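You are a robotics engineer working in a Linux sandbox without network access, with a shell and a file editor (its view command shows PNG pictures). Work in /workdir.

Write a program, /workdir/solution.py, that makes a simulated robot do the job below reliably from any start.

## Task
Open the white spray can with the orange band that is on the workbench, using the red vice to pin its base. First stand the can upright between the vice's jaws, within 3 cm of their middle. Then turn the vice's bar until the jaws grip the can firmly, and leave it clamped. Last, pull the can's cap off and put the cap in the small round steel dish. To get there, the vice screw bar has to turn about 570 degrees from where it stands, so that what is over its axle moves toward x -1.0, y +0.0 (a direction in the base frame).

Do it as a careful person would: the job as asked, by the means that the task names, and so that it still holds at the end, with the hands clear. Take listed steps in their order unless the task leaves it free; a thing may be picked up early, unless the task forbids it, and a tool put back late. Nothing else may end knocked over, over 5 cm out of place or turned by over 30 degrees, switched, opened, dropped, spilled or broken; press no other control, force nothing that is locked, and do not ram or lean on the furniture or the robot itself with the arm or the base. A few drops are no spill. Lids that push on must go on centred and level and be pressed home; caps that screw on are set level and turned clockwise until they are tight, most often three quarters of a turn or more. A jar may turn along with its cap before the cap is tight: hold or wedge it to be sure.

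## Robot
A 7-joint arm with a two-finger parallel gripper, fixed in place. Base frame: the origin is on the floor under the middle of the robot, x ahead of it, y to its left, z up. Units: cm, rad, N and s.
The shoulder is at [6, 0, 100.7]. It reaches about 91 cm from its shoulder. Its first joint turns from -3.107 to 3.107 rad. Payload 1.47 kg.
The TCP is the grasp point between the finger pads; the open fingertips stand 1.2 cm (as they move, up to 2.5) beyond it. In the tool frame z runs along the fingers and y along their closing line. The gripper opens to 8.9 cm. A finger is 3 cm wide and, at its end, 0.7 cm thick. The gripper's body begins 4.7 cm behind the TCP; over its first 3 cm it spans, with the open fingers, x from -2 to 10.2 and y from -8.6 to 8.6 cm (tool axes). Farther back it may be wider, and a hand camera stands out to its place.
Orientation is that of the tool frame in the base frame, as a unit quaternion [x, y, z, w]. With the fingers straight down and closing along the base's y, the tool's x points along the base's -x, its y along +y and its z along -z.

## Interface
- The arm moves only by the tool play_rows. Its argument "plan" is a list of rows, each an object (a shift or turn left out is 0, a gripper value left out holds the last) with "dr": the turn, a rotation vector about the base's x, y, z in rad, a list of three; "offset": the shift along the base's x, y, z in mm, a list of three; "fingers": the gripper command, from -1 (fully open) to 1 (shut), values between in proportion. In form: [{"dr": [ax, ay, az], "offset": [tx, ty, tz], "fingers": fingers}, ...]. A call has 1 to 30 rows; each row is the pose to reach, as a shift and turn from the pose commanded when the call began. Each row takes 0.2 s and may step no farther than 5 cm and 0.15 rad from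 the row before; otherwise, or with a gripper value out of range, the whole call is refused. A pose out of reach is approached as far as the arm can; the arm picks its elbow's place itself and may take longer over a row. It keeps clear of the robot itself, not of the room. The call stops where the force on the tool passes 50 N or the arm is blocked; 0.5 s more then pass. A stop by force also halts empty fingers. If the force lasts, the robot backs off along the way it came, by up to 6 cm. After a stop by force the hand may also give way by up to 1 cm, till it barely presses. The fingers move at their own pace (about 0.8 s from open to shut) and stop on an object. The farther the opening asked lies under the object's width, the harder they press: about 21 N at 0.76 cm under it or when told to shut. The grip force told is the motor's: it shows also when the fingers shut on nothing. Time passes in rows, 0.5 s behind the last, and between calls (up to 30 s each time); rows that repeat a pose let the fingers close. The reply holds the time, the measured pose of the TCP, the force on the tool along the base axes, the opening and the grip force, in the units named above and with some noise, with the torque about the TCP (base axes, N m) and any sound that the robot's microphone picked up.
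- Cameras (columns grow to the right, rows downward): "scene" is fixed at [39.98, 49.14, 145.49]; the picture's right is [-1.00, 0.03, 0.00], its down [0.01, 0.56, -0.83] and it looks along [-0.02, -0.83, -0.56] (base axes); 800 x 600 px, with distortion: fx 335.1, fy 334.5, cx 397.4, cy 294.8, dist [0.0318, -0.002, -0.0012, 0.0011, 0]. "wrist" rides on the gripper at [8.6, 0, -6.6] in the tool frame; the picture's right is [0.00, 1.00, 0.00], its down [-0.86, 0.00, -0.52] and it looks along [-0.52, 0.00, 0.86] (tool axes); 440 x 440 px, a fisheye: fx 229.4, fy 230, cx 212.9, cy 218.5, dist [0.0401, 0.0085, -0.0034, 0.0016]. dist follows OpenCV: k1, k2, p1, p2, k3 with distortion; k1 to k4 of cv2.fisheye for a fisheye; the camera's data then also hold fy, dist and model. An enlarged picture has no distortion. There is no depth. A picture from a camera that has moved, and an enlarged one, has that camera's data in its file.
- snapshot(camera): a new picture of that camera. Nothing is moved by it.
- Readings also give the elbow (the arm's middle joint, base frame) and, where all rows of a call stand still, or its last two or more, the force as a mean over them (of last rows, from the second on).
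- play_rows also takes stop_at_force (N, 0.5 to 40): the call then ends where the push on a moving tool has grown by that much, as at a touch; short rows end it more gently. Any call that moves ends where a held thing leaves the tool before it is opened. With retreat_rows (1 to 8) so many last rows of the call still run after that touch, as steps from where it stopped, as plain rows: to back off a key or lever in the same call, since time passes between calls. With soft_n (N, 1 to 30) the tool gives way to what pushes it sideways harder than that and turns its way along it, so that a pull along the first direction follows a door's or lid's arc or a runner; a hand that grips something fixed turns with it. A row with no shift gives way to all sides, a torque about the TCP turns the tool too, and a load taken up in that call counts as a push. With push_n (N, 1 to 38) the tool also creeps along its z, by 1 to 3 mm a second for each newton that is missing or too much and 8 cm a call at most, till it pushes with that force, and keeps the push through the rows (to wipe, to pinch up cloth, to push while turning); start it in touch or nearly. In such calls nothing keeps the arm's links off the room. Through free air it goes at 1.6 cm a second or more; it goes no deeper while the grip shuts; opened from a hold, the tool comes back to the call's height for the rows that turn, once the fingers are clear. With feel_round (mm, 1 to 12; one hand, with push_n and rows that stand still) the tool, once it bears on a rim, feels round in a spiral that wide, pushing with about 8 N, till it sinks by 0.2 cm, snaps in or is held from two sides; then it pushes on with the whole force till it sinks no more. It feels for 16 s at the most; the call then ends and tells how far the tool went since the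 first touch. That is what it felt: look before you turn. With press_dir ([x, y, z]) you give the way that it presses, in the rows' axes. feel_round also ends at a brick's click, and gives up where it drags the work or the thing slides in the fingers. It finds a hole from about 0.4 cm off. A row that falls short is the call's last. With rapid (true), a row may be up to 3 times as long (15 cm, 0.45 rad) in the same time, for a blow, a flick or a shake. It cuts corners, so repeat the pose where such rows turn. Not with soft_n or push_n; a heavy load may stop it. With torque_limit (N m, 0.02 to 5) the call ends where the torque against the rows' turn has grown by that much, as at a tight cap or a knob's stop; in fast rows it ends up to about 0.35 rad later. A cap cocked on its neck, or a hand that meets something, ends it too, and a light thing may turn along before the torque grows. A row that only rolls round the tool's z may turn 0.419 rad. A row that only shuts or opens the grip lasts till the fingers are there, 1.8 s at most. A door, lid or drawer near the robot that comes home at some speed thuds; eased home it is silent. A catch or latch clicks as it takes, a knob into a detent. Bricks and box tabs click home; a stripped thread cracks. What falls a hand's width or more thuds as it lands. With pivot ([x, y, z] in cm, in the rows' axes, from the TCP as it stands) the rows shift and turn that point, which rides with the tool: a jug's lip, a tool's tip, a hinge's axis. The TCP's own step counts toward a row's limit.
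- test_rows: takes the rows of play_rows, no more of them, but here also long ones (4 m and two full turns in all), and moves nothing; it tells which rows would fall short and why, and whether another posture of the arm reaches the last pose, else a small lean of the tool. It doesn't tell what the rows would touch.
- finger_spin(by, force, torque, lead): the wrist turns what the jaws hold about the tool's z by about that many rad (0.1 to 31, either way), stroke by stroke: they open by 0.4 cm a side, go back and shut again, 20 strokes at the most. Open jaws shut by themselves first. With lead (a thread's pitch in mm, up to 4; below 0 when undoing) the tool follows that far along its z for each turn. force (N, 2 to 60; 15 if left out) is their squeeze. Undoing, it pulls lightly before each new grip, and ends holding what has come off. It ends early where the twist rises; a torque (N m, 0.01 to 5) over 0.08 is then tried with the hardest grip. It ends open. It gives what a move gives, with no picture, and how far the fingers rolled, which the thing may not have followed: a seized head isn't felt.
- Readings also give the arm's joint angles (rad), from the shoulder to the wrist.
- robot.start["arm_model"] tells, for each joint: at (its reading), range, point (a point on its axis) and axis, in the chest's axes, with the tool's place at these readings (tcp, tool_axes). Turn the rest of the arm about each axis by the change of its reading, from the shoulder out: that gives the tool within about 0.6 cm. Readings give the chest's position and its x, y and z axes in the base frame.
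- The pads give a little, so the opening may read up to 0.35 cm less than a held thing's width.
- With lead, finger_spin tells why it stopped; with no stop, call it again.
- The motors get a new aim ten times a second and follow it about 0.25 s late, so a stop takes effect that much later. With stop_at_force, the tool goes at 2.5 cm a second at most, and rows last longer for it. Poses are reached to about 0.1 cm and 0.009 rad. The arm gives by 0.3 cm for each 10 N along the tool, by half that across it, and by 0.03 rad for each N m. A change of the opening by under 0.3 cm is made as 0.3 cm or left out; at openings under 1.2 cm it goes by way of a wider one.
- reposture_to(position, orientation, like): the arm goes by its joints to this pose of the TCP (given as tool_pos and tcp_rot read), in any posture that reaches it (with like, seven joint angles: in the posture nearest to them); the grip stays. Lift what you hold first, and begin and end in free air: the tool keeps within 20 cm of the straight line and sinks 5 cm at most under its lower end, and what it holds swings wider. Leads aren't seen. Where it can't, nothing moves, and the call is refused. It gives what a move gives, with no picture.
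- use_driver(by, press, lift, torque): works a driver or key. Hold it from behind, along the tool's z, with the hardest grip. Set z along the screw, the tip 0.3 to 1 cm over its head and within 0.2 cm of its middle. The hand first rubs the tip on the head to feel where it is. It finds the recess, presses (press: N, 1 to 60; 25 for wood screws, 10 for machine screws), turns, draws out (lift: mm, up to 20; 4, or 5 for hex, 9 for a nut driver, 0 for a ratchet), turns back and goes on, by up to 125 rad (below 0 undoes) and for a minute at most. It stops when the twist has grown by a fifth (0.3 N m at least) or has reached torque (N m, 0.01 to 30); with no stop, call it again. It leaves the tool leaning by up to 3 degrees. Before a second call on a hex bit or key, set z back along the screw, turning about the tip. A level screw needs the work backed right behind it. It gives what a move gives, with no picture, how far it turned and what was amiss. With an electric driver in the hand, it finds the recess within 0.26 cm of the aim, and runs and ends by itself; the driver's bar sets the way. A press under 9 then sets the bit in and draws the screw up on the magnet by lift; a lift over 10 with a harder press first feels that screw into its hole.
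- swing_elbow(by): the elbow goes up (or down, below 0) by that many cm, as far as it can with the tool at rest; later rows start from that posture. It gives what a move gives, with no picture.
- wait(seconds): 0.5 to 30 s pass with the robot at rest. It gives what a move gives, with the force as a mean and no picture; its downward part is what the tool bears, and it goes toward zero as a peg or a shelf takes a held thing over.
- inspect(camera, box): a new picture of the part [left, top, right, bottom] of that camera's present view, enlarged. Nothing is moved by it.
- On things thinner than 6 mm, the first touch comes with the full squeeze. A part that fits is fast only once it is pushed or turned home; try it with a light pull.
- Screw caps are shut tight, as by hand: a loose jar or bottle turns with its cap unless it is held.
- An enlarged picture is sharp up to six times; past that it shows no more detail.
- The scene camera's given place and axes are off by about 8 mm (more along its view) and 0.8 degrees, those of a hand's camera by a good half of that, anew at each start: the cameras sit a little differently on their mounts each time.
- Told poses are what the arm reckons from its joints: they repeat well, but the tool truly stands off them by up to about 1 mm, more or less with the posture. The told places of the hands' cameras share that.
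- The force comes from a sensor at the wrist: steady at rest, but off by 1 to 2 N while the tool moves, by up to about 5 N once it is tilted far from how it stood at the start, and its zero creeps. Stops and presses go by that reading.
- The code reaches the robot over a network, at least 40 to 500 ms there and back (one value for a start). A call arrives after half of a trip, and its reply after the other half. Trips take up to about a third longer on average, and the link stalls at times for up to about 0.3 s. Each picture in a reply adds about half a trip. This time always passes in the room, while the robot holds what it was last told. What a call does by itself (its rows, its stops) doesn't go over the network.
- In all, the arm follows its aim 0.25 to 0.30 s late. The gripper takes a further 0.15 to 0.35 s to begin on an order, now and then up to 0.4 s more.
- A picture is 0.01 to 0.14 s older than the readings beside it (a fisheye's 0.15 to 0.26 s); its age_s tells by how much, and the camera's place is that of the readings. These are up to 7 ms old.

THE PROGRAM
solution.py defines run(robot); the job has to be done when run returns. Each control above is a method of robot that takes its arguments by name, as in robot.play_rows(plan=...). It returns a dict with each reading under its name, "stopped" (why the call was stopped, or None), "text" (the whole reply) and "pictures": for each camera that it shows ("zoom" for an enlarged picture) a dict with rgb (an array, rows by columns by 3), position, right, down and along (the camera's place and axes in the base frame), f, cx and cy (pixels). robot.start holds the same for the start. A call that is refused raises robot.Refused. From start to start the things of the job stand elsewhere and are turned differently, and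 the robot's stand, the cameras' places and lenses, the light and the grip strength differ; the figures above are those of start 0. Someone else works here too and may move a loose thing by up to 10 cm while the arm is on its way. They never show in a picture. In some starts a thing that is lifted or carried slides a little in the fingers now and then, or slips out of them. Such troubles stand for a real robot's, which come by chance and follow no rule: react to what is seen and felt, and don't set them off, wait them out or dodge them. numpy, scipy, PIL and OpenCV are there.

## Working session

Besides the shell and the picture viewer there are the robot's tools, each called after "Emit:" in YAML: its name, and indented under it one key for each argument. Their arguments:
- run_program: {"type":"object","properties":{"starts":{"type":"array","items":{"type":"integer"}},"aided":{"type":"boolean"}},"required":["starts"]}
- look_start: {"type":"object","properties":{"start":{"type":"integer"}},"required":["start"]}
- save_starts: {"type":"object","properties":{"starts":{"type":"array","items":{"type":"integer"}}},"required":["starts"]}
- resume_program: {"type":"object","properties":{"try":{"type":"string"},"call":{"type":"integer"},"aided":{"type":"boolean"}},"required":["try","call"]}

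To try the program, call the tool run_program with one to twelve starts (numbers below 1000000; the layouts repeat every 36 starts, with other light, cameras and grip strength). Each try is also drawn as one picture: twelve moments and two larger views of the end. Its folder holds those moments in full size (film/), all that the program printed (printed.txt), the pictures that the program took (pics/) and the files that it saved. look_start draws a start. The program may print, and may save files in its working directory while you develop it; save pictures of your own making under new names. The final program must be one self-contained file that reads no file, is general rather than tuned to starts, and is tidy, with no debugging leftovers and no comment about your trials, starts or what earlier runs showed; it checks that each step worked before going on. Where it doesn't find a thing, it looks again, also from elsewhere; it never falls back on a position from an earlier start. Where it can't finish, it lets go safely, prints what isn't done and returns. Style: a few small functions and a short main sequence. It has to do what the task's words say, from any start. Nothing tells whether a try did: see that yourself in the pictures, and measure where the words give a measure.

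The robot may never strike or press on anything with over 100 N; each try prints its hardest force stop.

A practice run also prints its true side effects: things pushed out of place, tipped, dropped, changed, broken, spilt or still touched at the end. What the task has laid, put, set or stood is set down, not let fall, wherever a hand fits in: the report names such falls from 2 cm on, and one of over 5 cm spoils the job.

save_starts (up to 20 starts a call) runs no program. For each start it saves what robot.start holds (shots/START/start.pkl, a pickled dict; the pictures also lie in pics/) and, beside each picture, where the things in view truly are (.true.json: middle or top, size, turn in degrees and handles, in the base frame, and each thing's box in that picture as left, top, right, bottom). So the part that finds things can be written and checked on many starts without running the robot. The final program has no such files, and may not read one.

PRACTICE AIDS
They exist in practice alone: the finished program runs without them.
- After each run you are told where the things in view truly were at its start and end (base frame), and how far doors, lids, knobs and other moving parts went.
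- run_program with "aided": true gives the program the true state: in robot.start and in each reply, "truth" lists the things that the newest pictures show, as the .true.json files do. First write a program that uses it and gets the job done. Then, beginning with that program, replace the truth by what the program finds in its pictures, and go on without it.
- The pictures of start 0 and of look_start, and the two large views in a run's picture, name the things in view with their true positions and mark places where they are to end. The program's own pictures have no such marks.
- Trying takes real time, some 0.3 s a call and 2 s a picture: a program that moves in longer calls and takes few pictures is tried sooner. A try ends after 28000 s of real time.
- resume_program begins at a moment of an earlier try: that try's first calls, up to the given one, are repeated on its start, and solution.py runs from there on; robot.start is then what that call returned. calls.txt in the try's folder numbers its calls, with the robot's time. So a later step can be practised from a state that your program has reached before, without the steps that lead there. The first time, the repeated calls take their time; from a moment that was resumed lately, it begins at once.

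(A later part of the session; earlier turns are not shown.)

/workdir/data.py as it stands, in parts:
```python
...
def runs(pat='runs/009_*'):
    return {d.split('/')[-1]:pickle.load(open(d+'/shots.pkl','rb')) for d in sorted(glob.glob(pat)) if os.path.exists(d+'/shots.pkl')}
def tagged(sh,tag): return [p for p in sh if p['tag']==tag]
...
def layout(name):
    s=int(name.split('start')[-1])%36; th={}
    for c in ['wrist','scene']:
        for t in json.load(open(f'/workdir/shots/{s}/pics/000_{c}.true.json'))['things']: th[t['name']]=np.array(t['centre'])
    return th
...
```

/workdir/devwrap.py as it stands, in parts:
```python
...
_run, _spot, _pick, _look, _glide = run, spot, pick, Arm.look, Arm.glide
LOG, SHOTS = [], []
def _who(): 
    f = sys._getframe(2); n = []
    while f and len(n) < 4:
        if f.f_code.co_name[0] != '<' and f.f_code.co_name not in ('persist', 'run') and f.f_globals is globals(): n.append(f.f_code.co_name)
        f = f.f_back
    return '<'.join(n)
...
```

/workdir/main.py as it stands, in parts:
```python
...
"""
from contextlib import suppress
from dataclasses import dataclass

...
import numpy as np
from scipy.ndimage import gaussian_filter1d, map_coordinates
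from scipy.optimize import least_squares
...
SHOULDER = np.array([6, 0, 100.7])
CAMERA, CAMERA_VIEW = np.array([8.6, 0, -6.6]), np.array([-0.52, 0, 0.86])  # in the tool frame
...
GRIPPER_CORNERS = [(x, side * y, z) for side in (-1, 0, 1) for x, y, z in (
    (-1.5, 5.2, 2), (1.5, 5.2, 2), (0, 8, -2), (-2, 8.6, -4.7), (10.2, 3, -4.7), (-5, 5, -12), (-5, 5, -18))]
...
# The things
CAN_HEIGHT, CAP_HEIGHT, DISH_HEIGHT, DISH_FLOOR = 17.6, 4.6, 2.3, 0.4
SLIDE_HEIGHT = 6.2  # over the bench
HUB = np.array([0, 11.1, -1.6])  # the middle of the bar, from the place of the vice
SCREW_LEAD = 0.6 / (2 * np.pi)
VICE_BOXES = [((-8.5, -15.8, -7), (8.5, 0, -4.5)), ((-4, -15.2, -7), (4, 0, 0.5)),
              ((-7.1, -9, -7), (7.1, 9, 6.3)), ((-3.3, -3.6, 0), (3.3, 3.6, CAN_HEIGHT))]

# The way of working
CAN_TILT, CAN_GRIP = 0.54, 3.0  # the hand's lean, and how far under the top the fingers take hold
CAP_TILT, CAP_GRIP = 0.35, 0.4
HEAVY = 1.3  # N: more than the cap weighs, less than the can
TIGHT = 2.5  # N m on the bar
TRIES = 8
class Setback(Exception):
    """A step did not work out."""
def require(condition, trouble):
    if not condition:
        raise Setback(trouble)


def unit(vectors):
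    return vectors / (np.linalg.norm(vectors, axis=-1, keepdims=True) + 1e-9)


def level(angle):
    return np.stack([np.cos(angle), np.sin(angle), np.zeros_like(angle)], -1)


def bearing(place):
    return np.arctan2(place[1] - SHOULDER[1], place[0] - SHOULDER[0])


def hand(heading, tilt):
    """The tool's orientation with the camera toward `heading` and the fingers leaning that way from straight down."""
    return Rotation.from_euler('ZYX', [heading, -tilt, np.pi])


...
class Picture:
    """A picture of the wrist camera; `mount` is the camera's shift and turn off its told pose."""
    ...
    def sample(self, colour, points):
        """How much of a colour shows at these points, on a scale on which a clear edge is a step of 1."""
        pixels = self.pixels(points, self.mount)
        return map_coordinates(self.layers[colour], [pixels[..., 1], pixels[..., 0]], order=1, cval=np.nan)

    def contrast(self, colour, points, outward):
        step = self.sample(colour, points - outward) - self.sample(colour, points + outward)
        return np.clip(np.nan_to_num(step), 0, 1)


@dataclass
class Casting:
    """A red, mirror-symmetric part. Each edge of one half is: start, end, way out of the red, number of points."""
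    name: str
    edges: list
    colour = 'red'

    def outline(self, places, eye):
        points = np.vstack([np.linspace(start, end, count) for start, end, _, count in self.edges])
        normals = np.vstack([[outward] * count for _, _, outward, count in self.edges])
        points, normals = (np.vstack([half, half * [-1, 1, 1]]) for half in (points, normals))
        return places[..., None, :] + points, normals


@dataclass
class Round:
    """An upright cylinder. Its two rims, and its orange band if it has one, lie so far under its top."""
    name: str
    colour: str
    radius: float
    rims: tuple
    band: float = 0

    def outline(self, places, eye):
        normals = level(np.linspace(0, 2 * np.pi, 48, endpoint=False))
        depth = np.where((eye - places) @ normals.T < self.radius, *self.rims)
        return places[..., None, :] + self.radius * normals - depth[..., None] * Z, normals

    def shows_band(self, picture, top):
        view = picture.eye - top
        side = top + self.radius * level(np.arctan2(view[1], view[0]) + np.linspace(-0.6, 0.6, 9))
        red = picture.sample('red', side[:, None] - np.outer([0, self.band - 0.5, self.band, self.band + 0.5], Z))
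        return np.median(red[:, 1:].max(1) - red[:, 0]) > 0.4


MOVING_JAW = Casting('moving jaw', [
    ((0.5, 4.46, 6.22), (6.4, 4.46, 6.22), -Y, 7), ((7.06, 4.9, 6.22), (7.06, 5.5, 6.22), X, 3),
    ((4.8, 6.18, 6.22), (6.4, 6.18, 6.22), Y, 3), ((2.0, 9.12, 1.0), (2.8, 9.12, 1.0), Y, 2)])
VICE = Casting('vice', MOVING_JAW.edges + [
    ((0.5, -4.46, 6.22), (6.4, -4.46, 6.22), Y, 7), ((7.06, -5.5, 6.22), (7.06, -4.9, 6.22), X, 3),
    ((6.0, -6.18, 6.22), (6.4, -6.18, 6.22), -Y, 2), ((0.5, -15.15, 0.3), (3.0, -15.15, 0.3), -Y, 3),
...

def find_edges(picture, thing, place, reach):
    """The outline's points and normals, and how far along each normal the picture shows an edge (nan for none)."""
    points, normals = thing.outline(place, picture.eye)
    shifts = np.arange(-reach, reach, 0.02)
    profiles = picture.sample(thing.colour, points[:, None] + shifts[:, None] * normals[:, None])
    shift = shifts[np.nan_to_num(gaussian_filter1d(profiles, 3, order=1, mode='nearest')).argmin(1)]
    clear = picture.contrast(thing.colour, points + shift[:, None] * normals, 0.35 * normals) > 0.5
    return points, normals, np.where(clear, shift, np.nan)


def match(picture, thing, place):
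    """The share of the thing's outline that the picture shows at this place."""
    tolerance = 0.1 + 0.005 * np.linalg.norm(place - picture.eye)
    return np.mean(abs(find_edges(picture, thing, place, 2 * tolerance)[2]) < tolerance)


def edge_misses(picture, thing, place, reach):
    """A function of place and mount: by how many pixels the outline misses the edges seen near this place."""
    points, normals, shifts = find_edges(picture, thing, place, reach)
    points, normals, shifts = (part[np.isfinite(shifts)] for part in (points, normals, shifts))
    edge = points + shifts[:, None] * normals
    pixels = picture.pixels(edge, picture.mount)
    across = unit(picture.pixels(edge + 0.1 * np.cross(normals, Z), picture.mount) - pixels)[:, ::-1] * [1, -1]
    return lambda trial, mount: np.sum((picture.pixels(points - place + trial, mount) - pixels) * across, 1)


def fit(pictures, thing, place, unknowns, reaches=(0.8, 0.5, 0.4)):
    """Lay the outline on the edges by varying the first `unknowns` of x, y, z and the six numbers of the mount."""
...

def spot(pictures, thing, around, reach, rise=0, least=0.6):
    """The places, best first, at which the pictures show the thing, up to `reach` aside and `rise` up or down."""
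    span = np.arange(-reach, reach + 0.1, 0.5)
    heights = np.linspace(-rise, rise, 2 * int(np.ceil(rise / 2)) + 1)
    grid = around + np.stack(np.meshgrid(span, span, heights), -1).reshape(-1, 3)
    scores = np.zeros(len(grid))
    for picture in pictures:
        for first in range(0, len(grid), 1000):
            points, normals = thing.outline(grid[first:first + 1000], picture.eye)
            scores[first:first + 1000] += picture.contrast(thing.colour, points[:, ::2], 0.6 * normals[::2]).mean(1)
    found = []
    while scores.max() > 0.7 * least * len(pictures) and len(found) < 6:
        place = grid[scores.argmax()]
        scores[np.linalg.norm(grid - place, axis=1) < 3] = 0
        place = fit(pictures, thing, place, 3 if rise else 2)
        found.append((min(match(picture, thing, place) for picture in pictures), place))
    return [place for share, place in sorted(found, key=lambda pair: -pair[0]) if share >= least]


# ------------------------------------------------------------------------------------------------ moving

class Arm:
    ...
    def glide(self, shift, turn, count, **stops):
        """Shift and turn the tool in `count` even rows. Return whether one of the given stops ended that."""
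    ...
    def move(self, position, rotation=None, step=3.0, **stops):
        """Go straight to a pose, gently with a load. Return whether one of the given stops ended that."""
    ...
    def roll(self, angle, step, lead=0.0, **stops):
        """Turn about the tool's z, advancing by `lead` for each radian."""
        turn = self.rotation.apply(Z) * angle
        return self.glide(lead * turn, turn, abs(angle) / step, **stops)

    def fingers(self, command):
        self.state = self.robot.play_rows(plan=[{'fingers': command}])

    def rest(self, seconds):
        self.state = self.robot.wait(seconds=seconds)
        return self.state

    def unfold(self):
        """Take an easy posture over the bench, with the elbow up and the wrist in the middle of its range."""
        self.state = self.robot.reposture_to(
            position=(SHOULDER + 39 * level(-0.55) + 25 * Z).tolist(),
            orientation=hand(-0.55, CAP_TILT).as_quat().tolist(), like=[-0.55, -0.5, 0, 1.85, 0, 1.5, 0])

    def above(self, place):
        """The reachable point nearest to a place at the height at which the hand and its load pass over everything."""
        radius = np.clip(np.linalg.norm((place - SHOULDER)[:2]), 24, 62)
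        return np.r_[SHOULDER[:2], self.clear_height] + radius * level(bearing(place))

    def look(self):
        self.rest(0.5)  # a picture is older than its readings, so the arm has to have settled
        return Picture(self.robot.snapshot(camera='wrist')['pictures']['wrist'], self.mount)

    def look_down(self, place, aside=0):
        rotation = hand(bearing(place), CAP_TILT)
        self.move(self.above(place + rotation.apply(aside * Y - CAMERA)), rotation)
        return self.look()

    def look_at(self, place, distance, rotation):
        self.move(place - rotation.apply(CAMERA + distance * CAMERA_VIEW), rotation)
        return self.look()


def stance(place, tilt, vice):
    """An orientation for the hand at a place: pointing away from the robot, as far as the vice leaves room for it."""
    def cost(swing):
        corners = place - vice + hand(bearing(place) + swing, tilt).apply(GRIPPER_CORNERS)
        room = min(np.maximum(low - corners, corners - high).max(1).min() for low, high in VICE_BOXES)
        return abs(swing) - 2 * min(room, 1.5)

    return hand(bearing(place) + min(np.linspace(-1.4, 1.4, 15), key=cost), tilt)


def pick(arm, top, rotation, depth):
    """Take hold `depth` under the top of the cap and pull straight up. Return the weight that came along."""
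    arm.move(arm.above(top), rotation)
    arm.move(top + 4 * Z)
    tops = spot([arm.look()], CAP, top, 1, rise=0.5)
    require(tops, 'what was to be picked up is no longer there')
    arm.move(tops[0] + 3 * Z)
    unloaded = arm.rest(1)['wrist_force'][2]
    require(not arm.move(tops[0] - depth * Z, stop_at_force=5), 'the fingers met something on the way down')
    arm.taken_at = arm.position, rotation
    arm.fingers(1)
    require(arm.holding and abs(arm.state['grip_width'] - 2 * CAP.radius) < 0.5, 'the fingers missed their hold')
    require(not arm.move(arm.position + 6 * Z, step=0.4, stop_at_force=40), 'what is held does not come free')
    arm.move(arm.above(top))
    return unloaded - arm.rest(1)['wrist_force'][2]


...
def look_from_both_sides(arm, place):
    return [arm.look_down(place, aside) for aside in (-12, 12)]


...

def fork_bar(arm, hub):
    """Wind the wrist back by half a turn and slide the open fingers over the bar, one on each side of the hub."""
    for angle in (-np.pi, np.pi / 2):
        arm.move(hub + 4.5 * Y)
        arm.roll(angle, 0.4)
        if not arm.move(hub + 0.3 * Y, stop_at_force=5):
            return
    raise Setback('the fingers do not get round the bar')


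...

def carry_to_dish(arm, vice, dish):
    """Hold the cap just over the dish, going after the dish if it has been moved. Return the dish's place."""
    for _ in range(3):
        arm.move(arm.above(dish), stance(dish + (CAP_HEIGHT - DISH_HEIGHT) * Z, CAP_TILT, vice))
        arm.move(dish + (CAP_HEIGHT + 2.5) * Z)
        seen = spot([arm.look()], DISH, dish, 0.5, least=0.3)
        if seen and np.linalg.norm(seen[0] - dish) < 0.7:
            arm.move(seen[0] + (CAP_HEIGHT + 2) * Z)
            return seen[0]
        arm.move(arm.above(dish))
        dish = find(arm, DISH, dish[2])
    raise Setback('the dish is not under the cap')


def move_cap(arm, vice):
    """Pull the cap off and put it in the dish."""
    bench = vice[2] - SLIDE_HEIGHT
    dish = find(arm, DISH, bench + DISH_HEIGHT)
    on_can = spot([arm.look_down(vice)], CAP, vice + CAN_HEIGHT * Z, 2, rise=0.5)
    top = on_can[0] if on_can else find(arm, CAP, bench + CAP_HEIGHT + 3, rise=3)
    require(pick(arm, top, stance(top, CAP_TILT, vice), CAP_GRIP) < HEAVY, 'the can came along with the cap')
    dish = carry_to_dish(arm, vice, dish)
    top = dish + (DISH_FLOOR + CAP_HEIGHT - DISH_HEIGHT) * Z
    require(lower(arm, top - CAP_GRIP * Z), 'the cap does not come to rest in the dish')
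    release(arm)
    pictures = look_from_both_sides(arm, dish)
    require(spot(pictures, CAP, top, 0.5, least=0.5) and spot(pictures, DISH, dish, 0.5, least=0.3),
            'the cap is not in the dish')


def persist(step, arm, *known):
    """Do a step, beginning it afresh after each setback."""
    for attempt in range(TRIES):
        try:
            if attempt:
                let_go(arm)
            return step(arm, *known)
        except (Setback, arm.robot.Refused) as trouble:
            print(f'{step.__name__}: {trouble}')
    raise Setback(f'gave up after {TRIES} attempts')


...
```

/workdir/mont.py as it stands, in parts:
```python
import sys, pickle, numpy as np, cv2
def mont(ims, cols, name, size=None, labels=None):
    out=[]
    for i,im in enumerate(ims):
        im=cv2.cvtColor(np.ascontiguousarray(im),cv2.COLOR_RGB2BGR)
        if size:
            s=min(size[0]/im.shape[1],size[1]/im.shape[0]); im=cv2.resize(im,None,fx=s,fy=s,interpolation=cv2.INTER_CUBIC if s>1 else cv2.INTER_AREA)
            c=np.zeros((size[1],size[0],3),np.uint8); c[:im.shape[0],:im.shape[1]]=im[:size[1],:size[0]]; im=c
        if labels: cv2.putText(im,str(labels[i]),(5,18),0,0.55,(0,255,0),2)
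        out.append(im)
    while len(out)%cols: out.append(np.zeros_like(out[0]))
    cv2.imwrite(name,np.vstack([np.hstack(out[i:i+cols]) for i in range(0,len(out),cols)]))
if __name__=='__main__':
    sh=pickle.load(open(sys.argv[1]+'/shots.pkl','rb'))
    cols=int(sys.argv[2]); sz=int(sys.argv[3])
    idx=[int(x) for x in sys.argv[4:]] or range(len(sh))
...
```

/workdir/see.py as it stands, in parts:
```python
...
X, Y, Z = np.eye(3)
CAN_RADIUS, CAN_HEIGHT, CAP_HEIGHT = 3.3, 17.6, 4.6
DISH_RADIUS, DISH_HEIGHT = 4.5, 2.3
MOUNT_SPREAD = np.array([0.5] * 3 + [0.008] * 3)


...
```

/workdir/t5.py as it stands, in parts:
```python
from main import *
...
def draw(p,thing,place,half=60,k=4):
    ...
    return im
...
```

View /workdir/my/m.png

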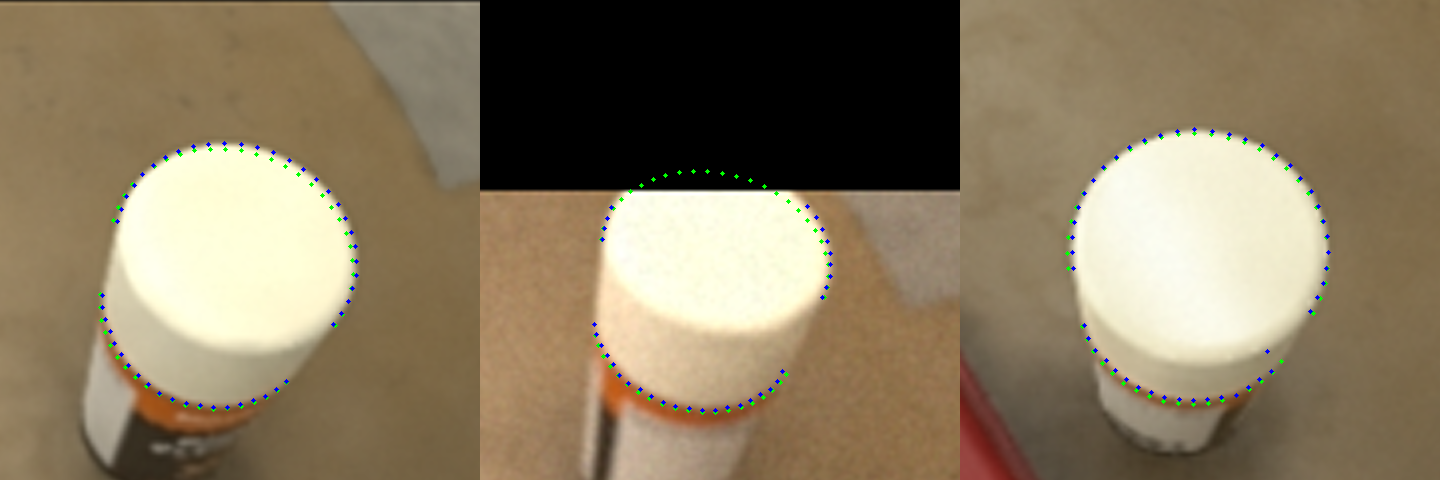

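```bash
cd /workdir && cp main.py main_v1.py && python3 - <<'EOF'
s=open('main.py').read()
def rep(a,b):
    global s
    assert s.count(a)==1,(s.count(a),a); s=s.replace(a,b)
def between(a,b,new):
    global s
    i=s.index(a); j=s.index(b,i); s=s[:i]+new+s[j:]
rep("from contextlib import suppress\n","from collections import namedtuple\nfrom contextlib import suppress\n")
rep("CAN_HEIGHT, CAP_HEIGHT, DISH_HEIGHT, DISH_FLOOR = 17.6, 4.6, 2.3, 0.4\n",
"""CAN_RADIUS, CAN_HEIGHT, CAP_HEIGHT = 3.3, 17.6, 4.6
BAND_DEPTH = 5.4  # of the orange band, under the top of the cap
DISH_RADIUS, DISH_HEIGHT, DISH_FLOOR = 4.5, 2.3, 0.4
""")
between("VICE_BOXES =","# The way of working","""VICE_BOXES = np.array([[(-8.5, -15.8, -7), (8.5, 0, -4.5)], [(-4, -15.2, -7), (4, 0, 0.5)],
                       [(-7.1, -9, -7), (7.1, 9, 6.3)], [(-3.3, -3.6, 0), (3.3, 3.6, 13)]])
DISH_BOX = np.array([(-4, -4, -3), (4, 4, 0)])

""")
rep("CAN_TILT, CAN_GRIP = 0.54, 3.0","CAN_TILT, CAN_GRIP = 0.61, 3.0")
rep("HEAVY = 1.3  # N: more than the cap weighs, less than the can\n","LYING_TILT, LYING_GRIP = 0.3, 5.5\nHEAVY = 1.6  # N: more than the cap weighs, less than the can\n")
rep('''def hand(heading, tilt):''','''def distance(places):
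    return np.linalg.norm((places - SHOULDER)[..., :2], axis=-1)


def hand(heading, tilt):''')
between("@dataclass\nclass Casting","def find_edges",'''@dataclass
class Casting:
    """A red, mirror-symmetric part. Each edge of one half is: start, end, way out of the red, number of points."""
    edges: list
    colour = 'red'

    def outline(self, places, eye):
        points = np.vstack([np.linspace(start, end, count) for start, end, _, count in self.edges])
        normals = np.vstack([[outward] * count for _, _, outward, count in self.edges])
        points, normals = (np.vstack([half, half * [-1, 1, 1]]) for half in (points, normals))
        return places[..., None, :] + points, normals


@dataclass
class Upright:
    """A standing cylinder whose outline runs along two rims, which lie so far under its top."""
    colour: str
    radius: float
    rims: tuple
    axis = Z

    def outline(self, places, eye):
        normals = level(np.linspace(0, 2 * np.pi, 48, endpoint=False))
        depth = np.where((eye - places) @ normals.T < self.radius, *self.rims)
        return places[..., None, :] + self.radius * normals - depth[..., None] * Z, normals


@dataclass
class Lying:
    """The cap on its side, with its top toward `axis`."""
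    axis: np.ndarray
    colour = 'white'

    def outline(self, places, eye):
        arc = round_axis(self.axis, eye - places, np.linspace(-1, 1, 12))
        sides = round_axis(self.axis, eye - places, np.repeat([-np.pi / 2, np.pi / 2], 12))
        top = -np.sign((eye - places) @ self.axis)[..., None, None] * 0.8 * CAN_RADIUS * arc
        points = [top, CAN_RADIUS * arc - CAP_HEIGHT * self.axis,
                  CAN_RADIUS * sides - np.outer(np.tile(np.linspace(0.8, 4.2, 12), 2), self.axis)]
        normals = np.broadcast_arrays(self.axis, -self.axis, arc)[:2]
        return places[..., None, :] + np.concatenate(points, -2), np.concatenate([*normals, sides], -2)


MOVING_JAW = Casting([
    ((0.5, 4.46, 6.22), (6.4, 4.46, 6.22), -Y, 7), ((7.06, 4.9, 6.22), (7.06, 5.5, 6.22), X, 3),
    ((4.8, 6.18, 6.22), (6.4, 6.18, 6.22), Y, 3), ((2.0, 9.12, 1.0), (2.8, 9.12, 1.0), Y, 2)])
VICE = Casting(MOVING_JAW.edges + [
    ((0.5, -4.46, 6.22), (6.4, -4.46, 6.22), Y, 7), ((7.06, -5.5, 6.22), (7.06, -4.9, 6.22), X, 3),
    ((6.0, -6.18, 6.22), (6.4, -6.18, 6.22), -Y, 2), ((0.5, -15.15, 0.3), (3.0, -15.15, 0.3), -Y, 3),
    ((8.47, -13.3, -5.0), (8.47, -10.5, -5.0), X, 4), ((5.0, -15.73, -5.0), (6.0, -15.73, -5.0), -Y, 2)])
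CAP = Upright('white', CAN_RADIUS, (0.7, 4.7))
CAP_FACE = Upright('white', 3.2, (0.4, 0.4))
LYING_CAPS = [Lying(axis) for axis in level(np.linspace(0, 2 * np.pi, 36, endpoint=False))]
DISH = Upright('grey', DISH_RADIUS, (0, 0))

Sighting = namedtuple('Sighting', 'share place shape')


def round_axis(axis, views, angles):
    """Directions square to an axis, at these angles round it from the side that is in view."""
    side = unit(np.cross(axis, views))[..., None, :]
    return np.sin(angles)[:, None] * side + np.cos(angles)[:, None] * np.cross(side, axis)


def shows_band(picture, cap):
    """Whether the picture shows the can's orange band right under this cap."""
    near_side = cap.place + CAN_RADIUS * round_axis(cap.shape.axis, picture.eye - cap.place, np.linspace(-0.6, 0.6, 9))
    depths = [CAP_HEIGHT / 2, BAND_DEPTH - 0.5, BAND_DEPTH, BAND_DEPTH + 0.5]
    red = picture.sample('red', near_side[:, None] - np.outer(depths, cap.shape.axis))
    return np.median(red[:, 1:].max(1) - red[:, 0]) > 0.4


''')
between("def find_edges","def spot(",s[s.index("def find_edges"):s.index("def spot(")].replace("the thing's outline","the outline").replace("thing","shape"))
between("def spot(","# ------------------------------------------------------------------------------------------------ moving",'''def likely_places(pictures, shape, grid, least):
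    """Up to six places of the grid, well apart, at which the outline has most contrast."""
    scores = np.zeros(len(grid))
    for picture in pictures:
        for first in range(0, len(grid), 1000):
            points, normals = (part[..., ::2, :] for part in shape.outline(grid[first:first + 1000], picture.eye))
            scores[first:first + 1000] += picture.contrast(shape.colour, points, 0.6 * normals).mean(1) / len(pictures)
    places = []
    while scores.max() > least and len(places) < 6:
        places.append(grid[scores.argmax()])
        scores[np.linalg.norm(grid - places[-1], axis=1) < 2.5] = 0
    return places


def spot(pictures, shapes, around, reach, rise=0, least=0.6):
    """Sightings of any of the shapes, best first, up to `reach` beside a place and `rise` over or under it."""
    span = np.arange(-reach, reach + 0.1, 0.5)
    heights = np.linspace(-rise, rise, 2 * int(np.ceil(rise / 2)) + 1)
    grid = around + np.stack(np.meshgrid(span, span, heights), -1).reshape(-1, 3)
    found = []
    for shape in shapes:
        for guess in likely_places(pictures, shape, grid, 0.7 * least):
            place = fit(pictures, shape, guess, 3 if rise else 2)
            share = min(match(picture, shape, place) for picture in pictures)
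            if share >= least and np.all(abs(place - around) < np.add([reach, reach, rise], 1)):
                found.append(Sighting(share, place, shape))
    distinct = []
    for seen in sorted(found, key=lambda seen: -seen.share):
        if all(np.linalg.norm(seen.place - better.place) > 2 for better in distinct):
            distinct.append(seen)
    return distinct


''')
rep("radius = np.clip(np.linalg.norm((place - SHOULDER)[:2]), 24, 62)\n        return np.r_[SHOULDER[:2], self.clear_height] + radius * level(bearing(place))",
    "return np.r_[SHOULDER[:2], self.clear_height] + np.clip(distance(place), 24, 62) * level(bearing(place))")
rep("""    def look_at(self, place, distance, rotation):
        self.move(place - rotation.apply(CAMERA + distance * CAMERA_VIEW), rotation)
        return self.look()
""","""    def look_from_both_sides(self, place):
        return [self.look_down(place, aside) for aside in (-12, 12)]

    def look_at(self, place, away, rotation):
        self.move(place - rotation.apply(CAMERA + away * CAMERA_VIEW), rotation)
        return self.look()
""")
between("def stance(","def fork_bar",'''def stance(place, tilt, boxes):
    """An orientation for the hand at a place: pointing away from the robot, as far as the boxes leave room for it."""
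    def cost(swing):
        corners = place + hand(bearing(place) + swing, tilt).apply(GRIPPER_CORNERS)
        rooms = [np.maximum(low - corners, corners - high).max(1).min() for low, high in boxes]
        return abs(swing) - 2 * np.minimum(rooms, 1.5).sum()

    return hand(bearing(place) + min(np.linspace(-1.4, 1.4, 15), key=cost), tilt)


def grasp(arm, position):
    """Feel the way down to a position, take hold of the can or cap there and pull it straight up."""
    require(not arm.move(position, stop_at_force=5), 'the fingers met something on the way down')
    arm.taken_at = position, arm.rotation
    arm.fingers(1)
    require(arm.holding and abs(arm.state['grip_width'] - 2 * CAN_RADIUS) < 0.45, 'the fingers missed their hold')
    width = arm.state['grip_width']
    require(not arm.move(position + 6 * Z, step=0.4, stop_at_force=40), 'what is held does not come free')
    require(arm.state['grip_width'] > width - 0.25, 'the load hangs by its edge')


def sag(arm, depth):
    """How far a cap that was taken `depth` under its top is seen to have slid down in the fingers."""
    seen = spot([arm.look()], [CAP], arm.position + (depth - 3) * Z, 0.5, rise=3, least=0.7)
    return arm.position[2] + depth - seen[0].place[2] if seen else 0


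def pick(arm, top, rotation, depth):
    """Take the cap `depth` under its top and lift it clear, with whatever it sits on. Return the weight."""
    arm.move(arm.above(top), rotation)
    arm.move(top + 4 * Z)
    seen = spot([arm.look()], [CAP], top, 1, rise=0.5)
    require(seen, 'what was to be picked up is no longer there')
    arm.move(seen[0].place + 3 * Z)
    unloaded = arm.rest(1)['wrist_force'][2]
    grasp(arm, seen[0].place - depth * Z)
    arm.move(arm.above(top))
    require(sag(arm, depth) < 1 + depth / 3, 'the load has slid down in the fingers')
    return unloaded - arm.state['wrist_force'][2]


def touch_down(arm, position):
    """Lower the load until it bears on something. Return how far over the given position the tool is then."""
    require(arm.move(position - 1.2 * Z, step=0.3, stop_at_force=3.5), 'the load finds nothing to stand on')
    return arm.position[2] - position[2]


def release(arm):
    """Open the fingers a little, draw them off upward, and open them fully."""
    arm.fingers(-0.75 if arm.holding else -1)
    arm.glide(8 * Z, np.zeros(3), 8)
    arm.fingers(-1)
    arm.move(arm.above(arm.position), hand(arm.rotation.as_euler('ZYX')[0], CAP_TILT))


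def let_go(arm):
    """Put what is held back where it was taken, and get the open hand clear."""
    arm.rest(1)
    if arm.holding:
        position, rotation = arm.taken_at
        with suppress(Setback):
            if np.linalg.norm((position - arm.position)[:2]) > 1:
                arm.move(arm.above(arm.position) + 2 * Z)
                arm.move(arm.above(position) + 2 * Z, rotation)
        with suppress(Setback):
            arm.move(position + 6 * Z, rotation, stop_at_force=5)
            touch_down(arm, position)
    release(arm)


# ----------------------------------------------------------------------------------------------- finding

def survey(arm, shapes, height, rise):
    """Look down from one spot after another, and yield the places at which one of the shapes seems to be."""
    for angle in (-0.6, -1.0, -0.15):
        for radius in (50, 68, 34):
            picture = arm.look_down(SHOULDER + radius * level(angle))
            sightings = spot([picture], shapes, np.r_[picture.eye[:2], height], 35, rise, least=0.55)
            yield from [seen.place for seen in sightings if distance(seen.place) > 26][:2]


def find(arm, shapes, height, rise=0, banded=False):
    """Search for a thing whose top is at this height, and make sure of it from close by. None if it is not seen."""
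    for guess in survey(arm, shapes, height, rise):
        pictures = arm.look_from_both_sides(guess)
        for seen in spot(pictures, shapes, guess, 6, rise):
            if not banded or any(shows_band(picture, seen) for picture in pictures):
                return seen
    return None


def find_vice(arm):
    """Search for the vice. Views of it from all round give its place and how the camera sits on its mount."""
    arm.unfold()
    for guess in survey(arm, [VICE], SHOULDER[2] - 8, 8):
        pictures = [arm.look_at(guess + 5 * Z, 24, hand(heading, tilt))
                    for heading, tilt in ((-1.4, 0.54), (0, -0.05), (1.4, 0.54), (0, 0.54))]
        vice = fit(pictures, VICE, guess, 9, reaches=(2, 1, 0.5, 0.4))
        if np.mean([match(picture, VICE, vice) for picture in pictures]) > 0.75:
            arm.mount, arm.clear_height = pictures[0].mount, vice[2] + CAN_HEIGHT + 7.5
            arm.move(arm.above(arm.position))
            return vice
    raise Setback('the vice is not to be seen')


def find_dish(arm, vice):
    dish = find(arm, [DISH], vice[2] - SLIDE_HEIGHT + DISH_HEIGHT)
    require(dish, 'the dish is not to be seen')
    return dish.place


def bare_spot(arm, bench):
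    """The middle of the largest bare patch of the bench at an easy distance from the robot."""
    picture = arm.look_down(SHOULDER + 53 * level(-0.7))
    grid = np.r_[picture.eye[:2], bench] + np.stack(np.mgrid[-30:31, -30:31, :1], -1)[:, :, 0]
    tint = picture.sample('grey', grid)
    room = distance_transform_edt(abs(tint - np.median(tint[15:-15, 15:-15])) < 0.8)
    return grid.reshape(-1, 3)[np.argmax(room * (abs(distance(grid) - 53) < 3))]


def check_vice(arm, vice):
    """Make sure that the can stands upright in the middle of the jaws. Return how far these have closed."""
    pictures = [arm.look_down(vice)]
    require(spot(pictures, [CAP], vice + CAN_HEIGHT * Z, 1, rise=0.5), 'the can does not stand in the vice')
    jaw = spot(pictures, [MOVING_JAW], vice, 2, least=0.4)
    require(jaw, 'the moving jaw is not to be seen')
    return vice[1] - jaw[0].place[1]


def holds_cap(arm, dish):
    """Whether the dish is still at its place, with the cap in it."""
    pictures = arm.look_from_both_sides(dish)
    return (spot(pictures, [CAP_FACE, CAP], dish + CAP_IN_DISH, 0.5, least=0.55)
            and spot(pictures, [DISH], dish, 0.5, least=0.3))


# ----------------------------------------------------------------------------------------------- the job

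def fetch_can(arm, can, place):
    """Lay a lying can down at a nearer place, with the hand leaning outward so as to reach far."""
    middle = can.place - CAN_HEIGHT / 2 * can.shape.axis
    hold = min((middle + along * can.shape.axis for along in (-4, 0, 4)), key=distance)
    outward = can.shape.axis * np.copysign(1, can.shape.axis @ level(bearing(hold)))
    lean = Rotation.from_rotvec(LYING_TILT * level(bearing(hold) - np.pi / 2))
    rotation = lean * hand(np.arctan2(outward[1], outward[0]), 0)
    hold = hold - rotation.apply(0.7 * Z)
    arm.move(arm.above(hold), rotation)
    arm.move(hold + 8 * Z)
    grasp(arm, hold)
    laid = hold - middle + place + CAN_RADIUS * Z
    arm.move(laid + 9 * Z)
    touch_down(arm, laid)
    release(arm)


def right_can(arm, vice):
    """Stand a can that has fallen over back on the bench."""
    bench = vice[2] - SLIDE_HEIGHT
    for _ in range(3):
        can = find(arm, LYING_CAPS, bench + CAN_RADIUS, banded=True)
        require(can, 'the can is not to be seen')
        place = bare_spot(arm, bench)
        rotation = hand(np.arctan2(can.shape.axis[1], can.shape.axis[0]), -LYING_TILT)
        hold = can.place - LYING_GRIP * can.shape.axis - rotation.apply(0.7 * Z)
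        if distance(hold) < 60:
            break
        fetch_can(arm, can, place)
    arm.move(hold + 9 * Z, rotation)
    grasp(arm, hold)
    arm.move(place + 19 * Z)
    arm.roll(-arm.wrist, 0.12)
    arm.move(place + 19 * Z, hand(bearing(place), np.pi / 2 - LYING_TILT))
    touch_down(arm, place + (CAN_HEIGHT - LYING_GRIP) * Z)
    release(arm)


def stand_can(arm, vice):
    """Stand the can between the jaws."""
    can = find(arm, [CAP], vice[2] + CAN_HEIGHT - SLIDE_HEIGHT / 2, rise=SLIDE_HEIGHT / 2, banded=True)
    if not can:
        right_can(arm, vice)
        raise Setback('the can had fallen over')
    pick(arm, can.place, stance(can.place, CAN_TILT, vice + VICE_BOXES), CAN_GRIP)
    for aside in (0, 0.35, -0.35):
        seated = vice + aside * Y + (CAN_HEIGHT - CAN_GRIP) * Z
        arm.move(arm.above(seated), hand(0, CAN_TILT))
        early = touch_down(arm, seated)
        if early < 1.5 or early - sag(arm, CAN_GRIP) < 1.5:
            break
    else:
        raise Setback('the can does not go between the jaws')
    release(arm)
    check_vice(arm, vice)


''')
between("def carry_to_dish","def persist",'''def carry_to_dish(arm, vice, dish):
    """Hold the cap just over the dish, going after the dish if it has been moved. Return the dish's place."""
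    for _ in range(3):
        arm.move(arm.above(dish), stance(dish + CAP_IN_DISH, CAP_TILT, vice + VICE_BOXES))
        arm.move(dish + (CAP_HEIGHT + 2.5) * Z)
        seen = spot([arm.look()], [DISH], dish, 0.5, least=0.3)
        if seen and np.linalg.norm(seen[0].place - dish) < 0.7:
            arm.move(seen[0].place + (CAP_HEIGHT + 2) * Z)
            return seen[0].place
        arm.move(arm.above(dish))
        dish = find_dish(arm, vice)
    raise Setback('the dish is not under the cap')


def move_cap(arm, vice):
    """Pull the cap off and put it in the dish."""
    dish = find_dish(arm, vice)
    on_can = spot([arm.look_down(vice)], [CAP], vice + (CAN_HEIGHT + 0.5) * Z, 2, rise=1)
    if not on_can and holds_cap(arm, dish):
        return
    cap = on_can[0] if on_can else find(arm, [CAP], vice[2] + CAP_HEIGHT - SLIDE_HEIGHT / 2, rise=SLIDE_HEIGHT / 2)
    require(cap, 'the cap is not to be seen')
    rotation = stance(cap.place, CAP_TILT, [*(vice + VICE_BOXES), dish + DISH_BOX])
    require(pick(arm, cap.place, rotation, CAP_GRIP) < HEAVY, 'the can came along with the cap')
    dish = carry_to_dish(arm, vice, dish)
    require(touch_down(arm, dish + CAP_IN_DISH - CAP_GRIP * Z) < 2.2, 'the cap does not come to rest in the dish')
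    release(arm)
    require(holds_cap(arm, dish), 'the cap is not in the dish')


''')
rep("SLIDE_HEIGHT = 6.2","CAP_IN_DISH = (DISH_FLOOR + CAP_HEIGHT - DISH_HEIGHT) * Z  # the cap's place, from that of the dish\nSLIDE_HEIGHT = 6.2")
rep("from scipy.ndimage import gaussian_filter1d","from scipy.ndimage import distance_transform_edt, gaussian_filter1d")
open('main.py','w').write(s)

s=open('devwrap.py').read()
between("def spot(","def pick",'''def spot(pictures, shapes, around, reach, rise=0, least=0.6):
    t = time.process_time(); r = _spot(pictures, shapes, around, reach, rise, least)
    LOG.append(f'SPOT {_who()} {type(shapes[0]).__name__}-{shapes[0].colour} pics {[p.n for p in pictures]} around {around} {reach} {rise} -> ' + '; '.join(f'{x.place} {x.share:.2f}' + (f' {x.shape.axis}' if len(shapes) > 2 else '') for x in r[:4]) + f' cpu {time.process_time() - t:.1f}')
    return r
''')
open('devwrap.py','w').write(s)
EOF
cat > t6.py <<'EOF'
from main import *
from data import runs,tagged,true,layout,mont
from t5 import draw
import time
R=runs('runs/011_*')
def band(picture,cap):
    near_side = cap.place + CAN_RADIUS * round_axis(cap.shape.axis, picture.eye - cap.place, np.linspace(-0.6, 0.6, 9))
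    o=[]
    for c in ('red','grey'):
        red = picture.sample(c, near_side[:, None] - np.outer([2.3,4.9,5.4,5.9], cap.shape.axis))*(1 if c=='red' else -1)
        o.append(np.median(red[:, 1:].max(1) - red[:, 0]))
    return np.array(o)
B=[]
for k,sh in R.items():
    ps=[p for p in sh if p['tag']=='both<find<stand_can'][:2]; P=[Picture(p,p['mount']) for p in ps]
    f=spot(P,[CAP],np.r_[layout(k)['brake cleaner can'][:2],108.7],6,3.1)
    if f: B.append([band(p,f[0]) for p in P])
print(np.array(B).transpose(2,1,0))
ims=[]
for k in ('011_start116','011_start120'):
    for p in tagged(R[k],'sightings<find<stand_can')[1:10:2]:
        P=Picture(p,p['mount']); t=time.time(); f=spot([P],LYING_CAPS,np.r_[P.eye[:2],91.3],35,0,0.55)
        print(k,P.eye,round(time.time()-t),*[f'| {x.place[:2]} {x.share:.2f} {np.degrees(np.arctan2(*x.shape.axis[1::-1])):.0f} {band(P,x)}' for x in f[:3]])
        if f: ims.append(draw(p,f[0].shape,f[0].place,60,3))
mont(ims,5,'my/m.png')
EOF
python3 t6.py
```

```text
[[[0.75 0.66 0.68 0.73 0.87 0.97 0.71 1.07 1.8  0.67 0.77]
  [0.51 0.39 0.43 0.43 0.49 0.47 0.38 0.39 0.37 0.37 0.44]]

 [[2.76 1.88 2.08 2.72 2.99 2.94 3.61 4.01 4.48 2.96 2.58]
  [3.35 2.96 2.69 2.61 3.09 3.21 3.15 2.62 2.73 2.88 2.84]]]
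011_start116 [ 44.44 -23.53 128.4 ] 12 | [ 52.51 -54.86] 0.81 -90 [1.41 6.94] | [ 52.1  -49.69] 0.75 100 [-0.07  1.01] | [ 51.79 -44.1 ] 0.73 90 [1.53 7.3 ]
011_start116 [ 50.9   -4.57 128.42] 13 | [49.69 -5.3 ] 0.65 0 [0.02 0.05] | [22.72  0.31] 0.60 10 [0.05 0.11] | [45.31 -5.32] 0.60 180 [-0.07 -0.36]
011_start116 [ 23.22 -26.87 128.42] 14 | [ 54.7  -19.89] 0.75 -100 [-0.54  1.58] | [ 51.24 -40.62] 0.71 90 [nan nan] | [ 50.96 -43.62] 0.69 -90 [0.04 0.64]
011_start116 [ 58.97 -32.41 128.38] 15 | [ 53.   -54.64] 0.94 -80 [1.55 8.15] | [ 52.55 -49.68] 0.75 90 [0.01 1.48] | [ 51.53 -43.31] 0.75 -80 [-0.08  0.08]
011_start116 [ 67.64  -6.18 128.43] 13 | [ 50.49 -40.91] 0.67 110 [0.01 0.06] | [49.6   7.34] 0.62 0 [0.02 0.08] | [ 40.34 -10.73] 0.58 -100 [0.02 0.31]
011_start120 [ 44.27 -23.58 128.56] 18 | [ 43.59 -32.54] 0.83 110 [0.02 0.28] | [ 45.79 -32.67] 0.81 60 [-0.02  0.02] | [ 42.54 -36.57] 0.77 -140 [0.02 0.01]
011_start120 [ 50.81  -4.42 128.56] 14 | [ 42.89 -34.2 ] 0.71 160 [0.26 1.89] | [ 46.77 -36.07] 0.71 -30 [0.01 0.05] | [ 45.33 -32.33] 0.65 70 [0.35 2.34]
011_start120 [ 23.28 -26.94 128.51] 15 | [ 40.92 -34.59] 0.69 160 [0.26 1.68] | [ 44.77 -35.28] 0.67 0 [0.01 0.  ] | [ 13.31 -44.  ] 0.67 0 [0.03 0.17]
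011_start120 [ 58.84 -32.48 128.57] 17 | [ 79.91 -43.19] 0.77 0 [1.56 5.41] | [ 74.2  -42.13] 0.75 0 [-0.01 -0.  ] | [ 64.74 -40.92] 0.75 170 [ 0.   -0.01]
011_start120 [ 67.68  -6.08 128.61] 15 | [ 48.07 -35.06] 0.73 0 [0.21 1.65] | [ 69.23 -41.79] 0.73 170 [1.6  5.55] | [ 63.89 -40.9 ] 0.71 170 [ 0.01 -0.01]
```

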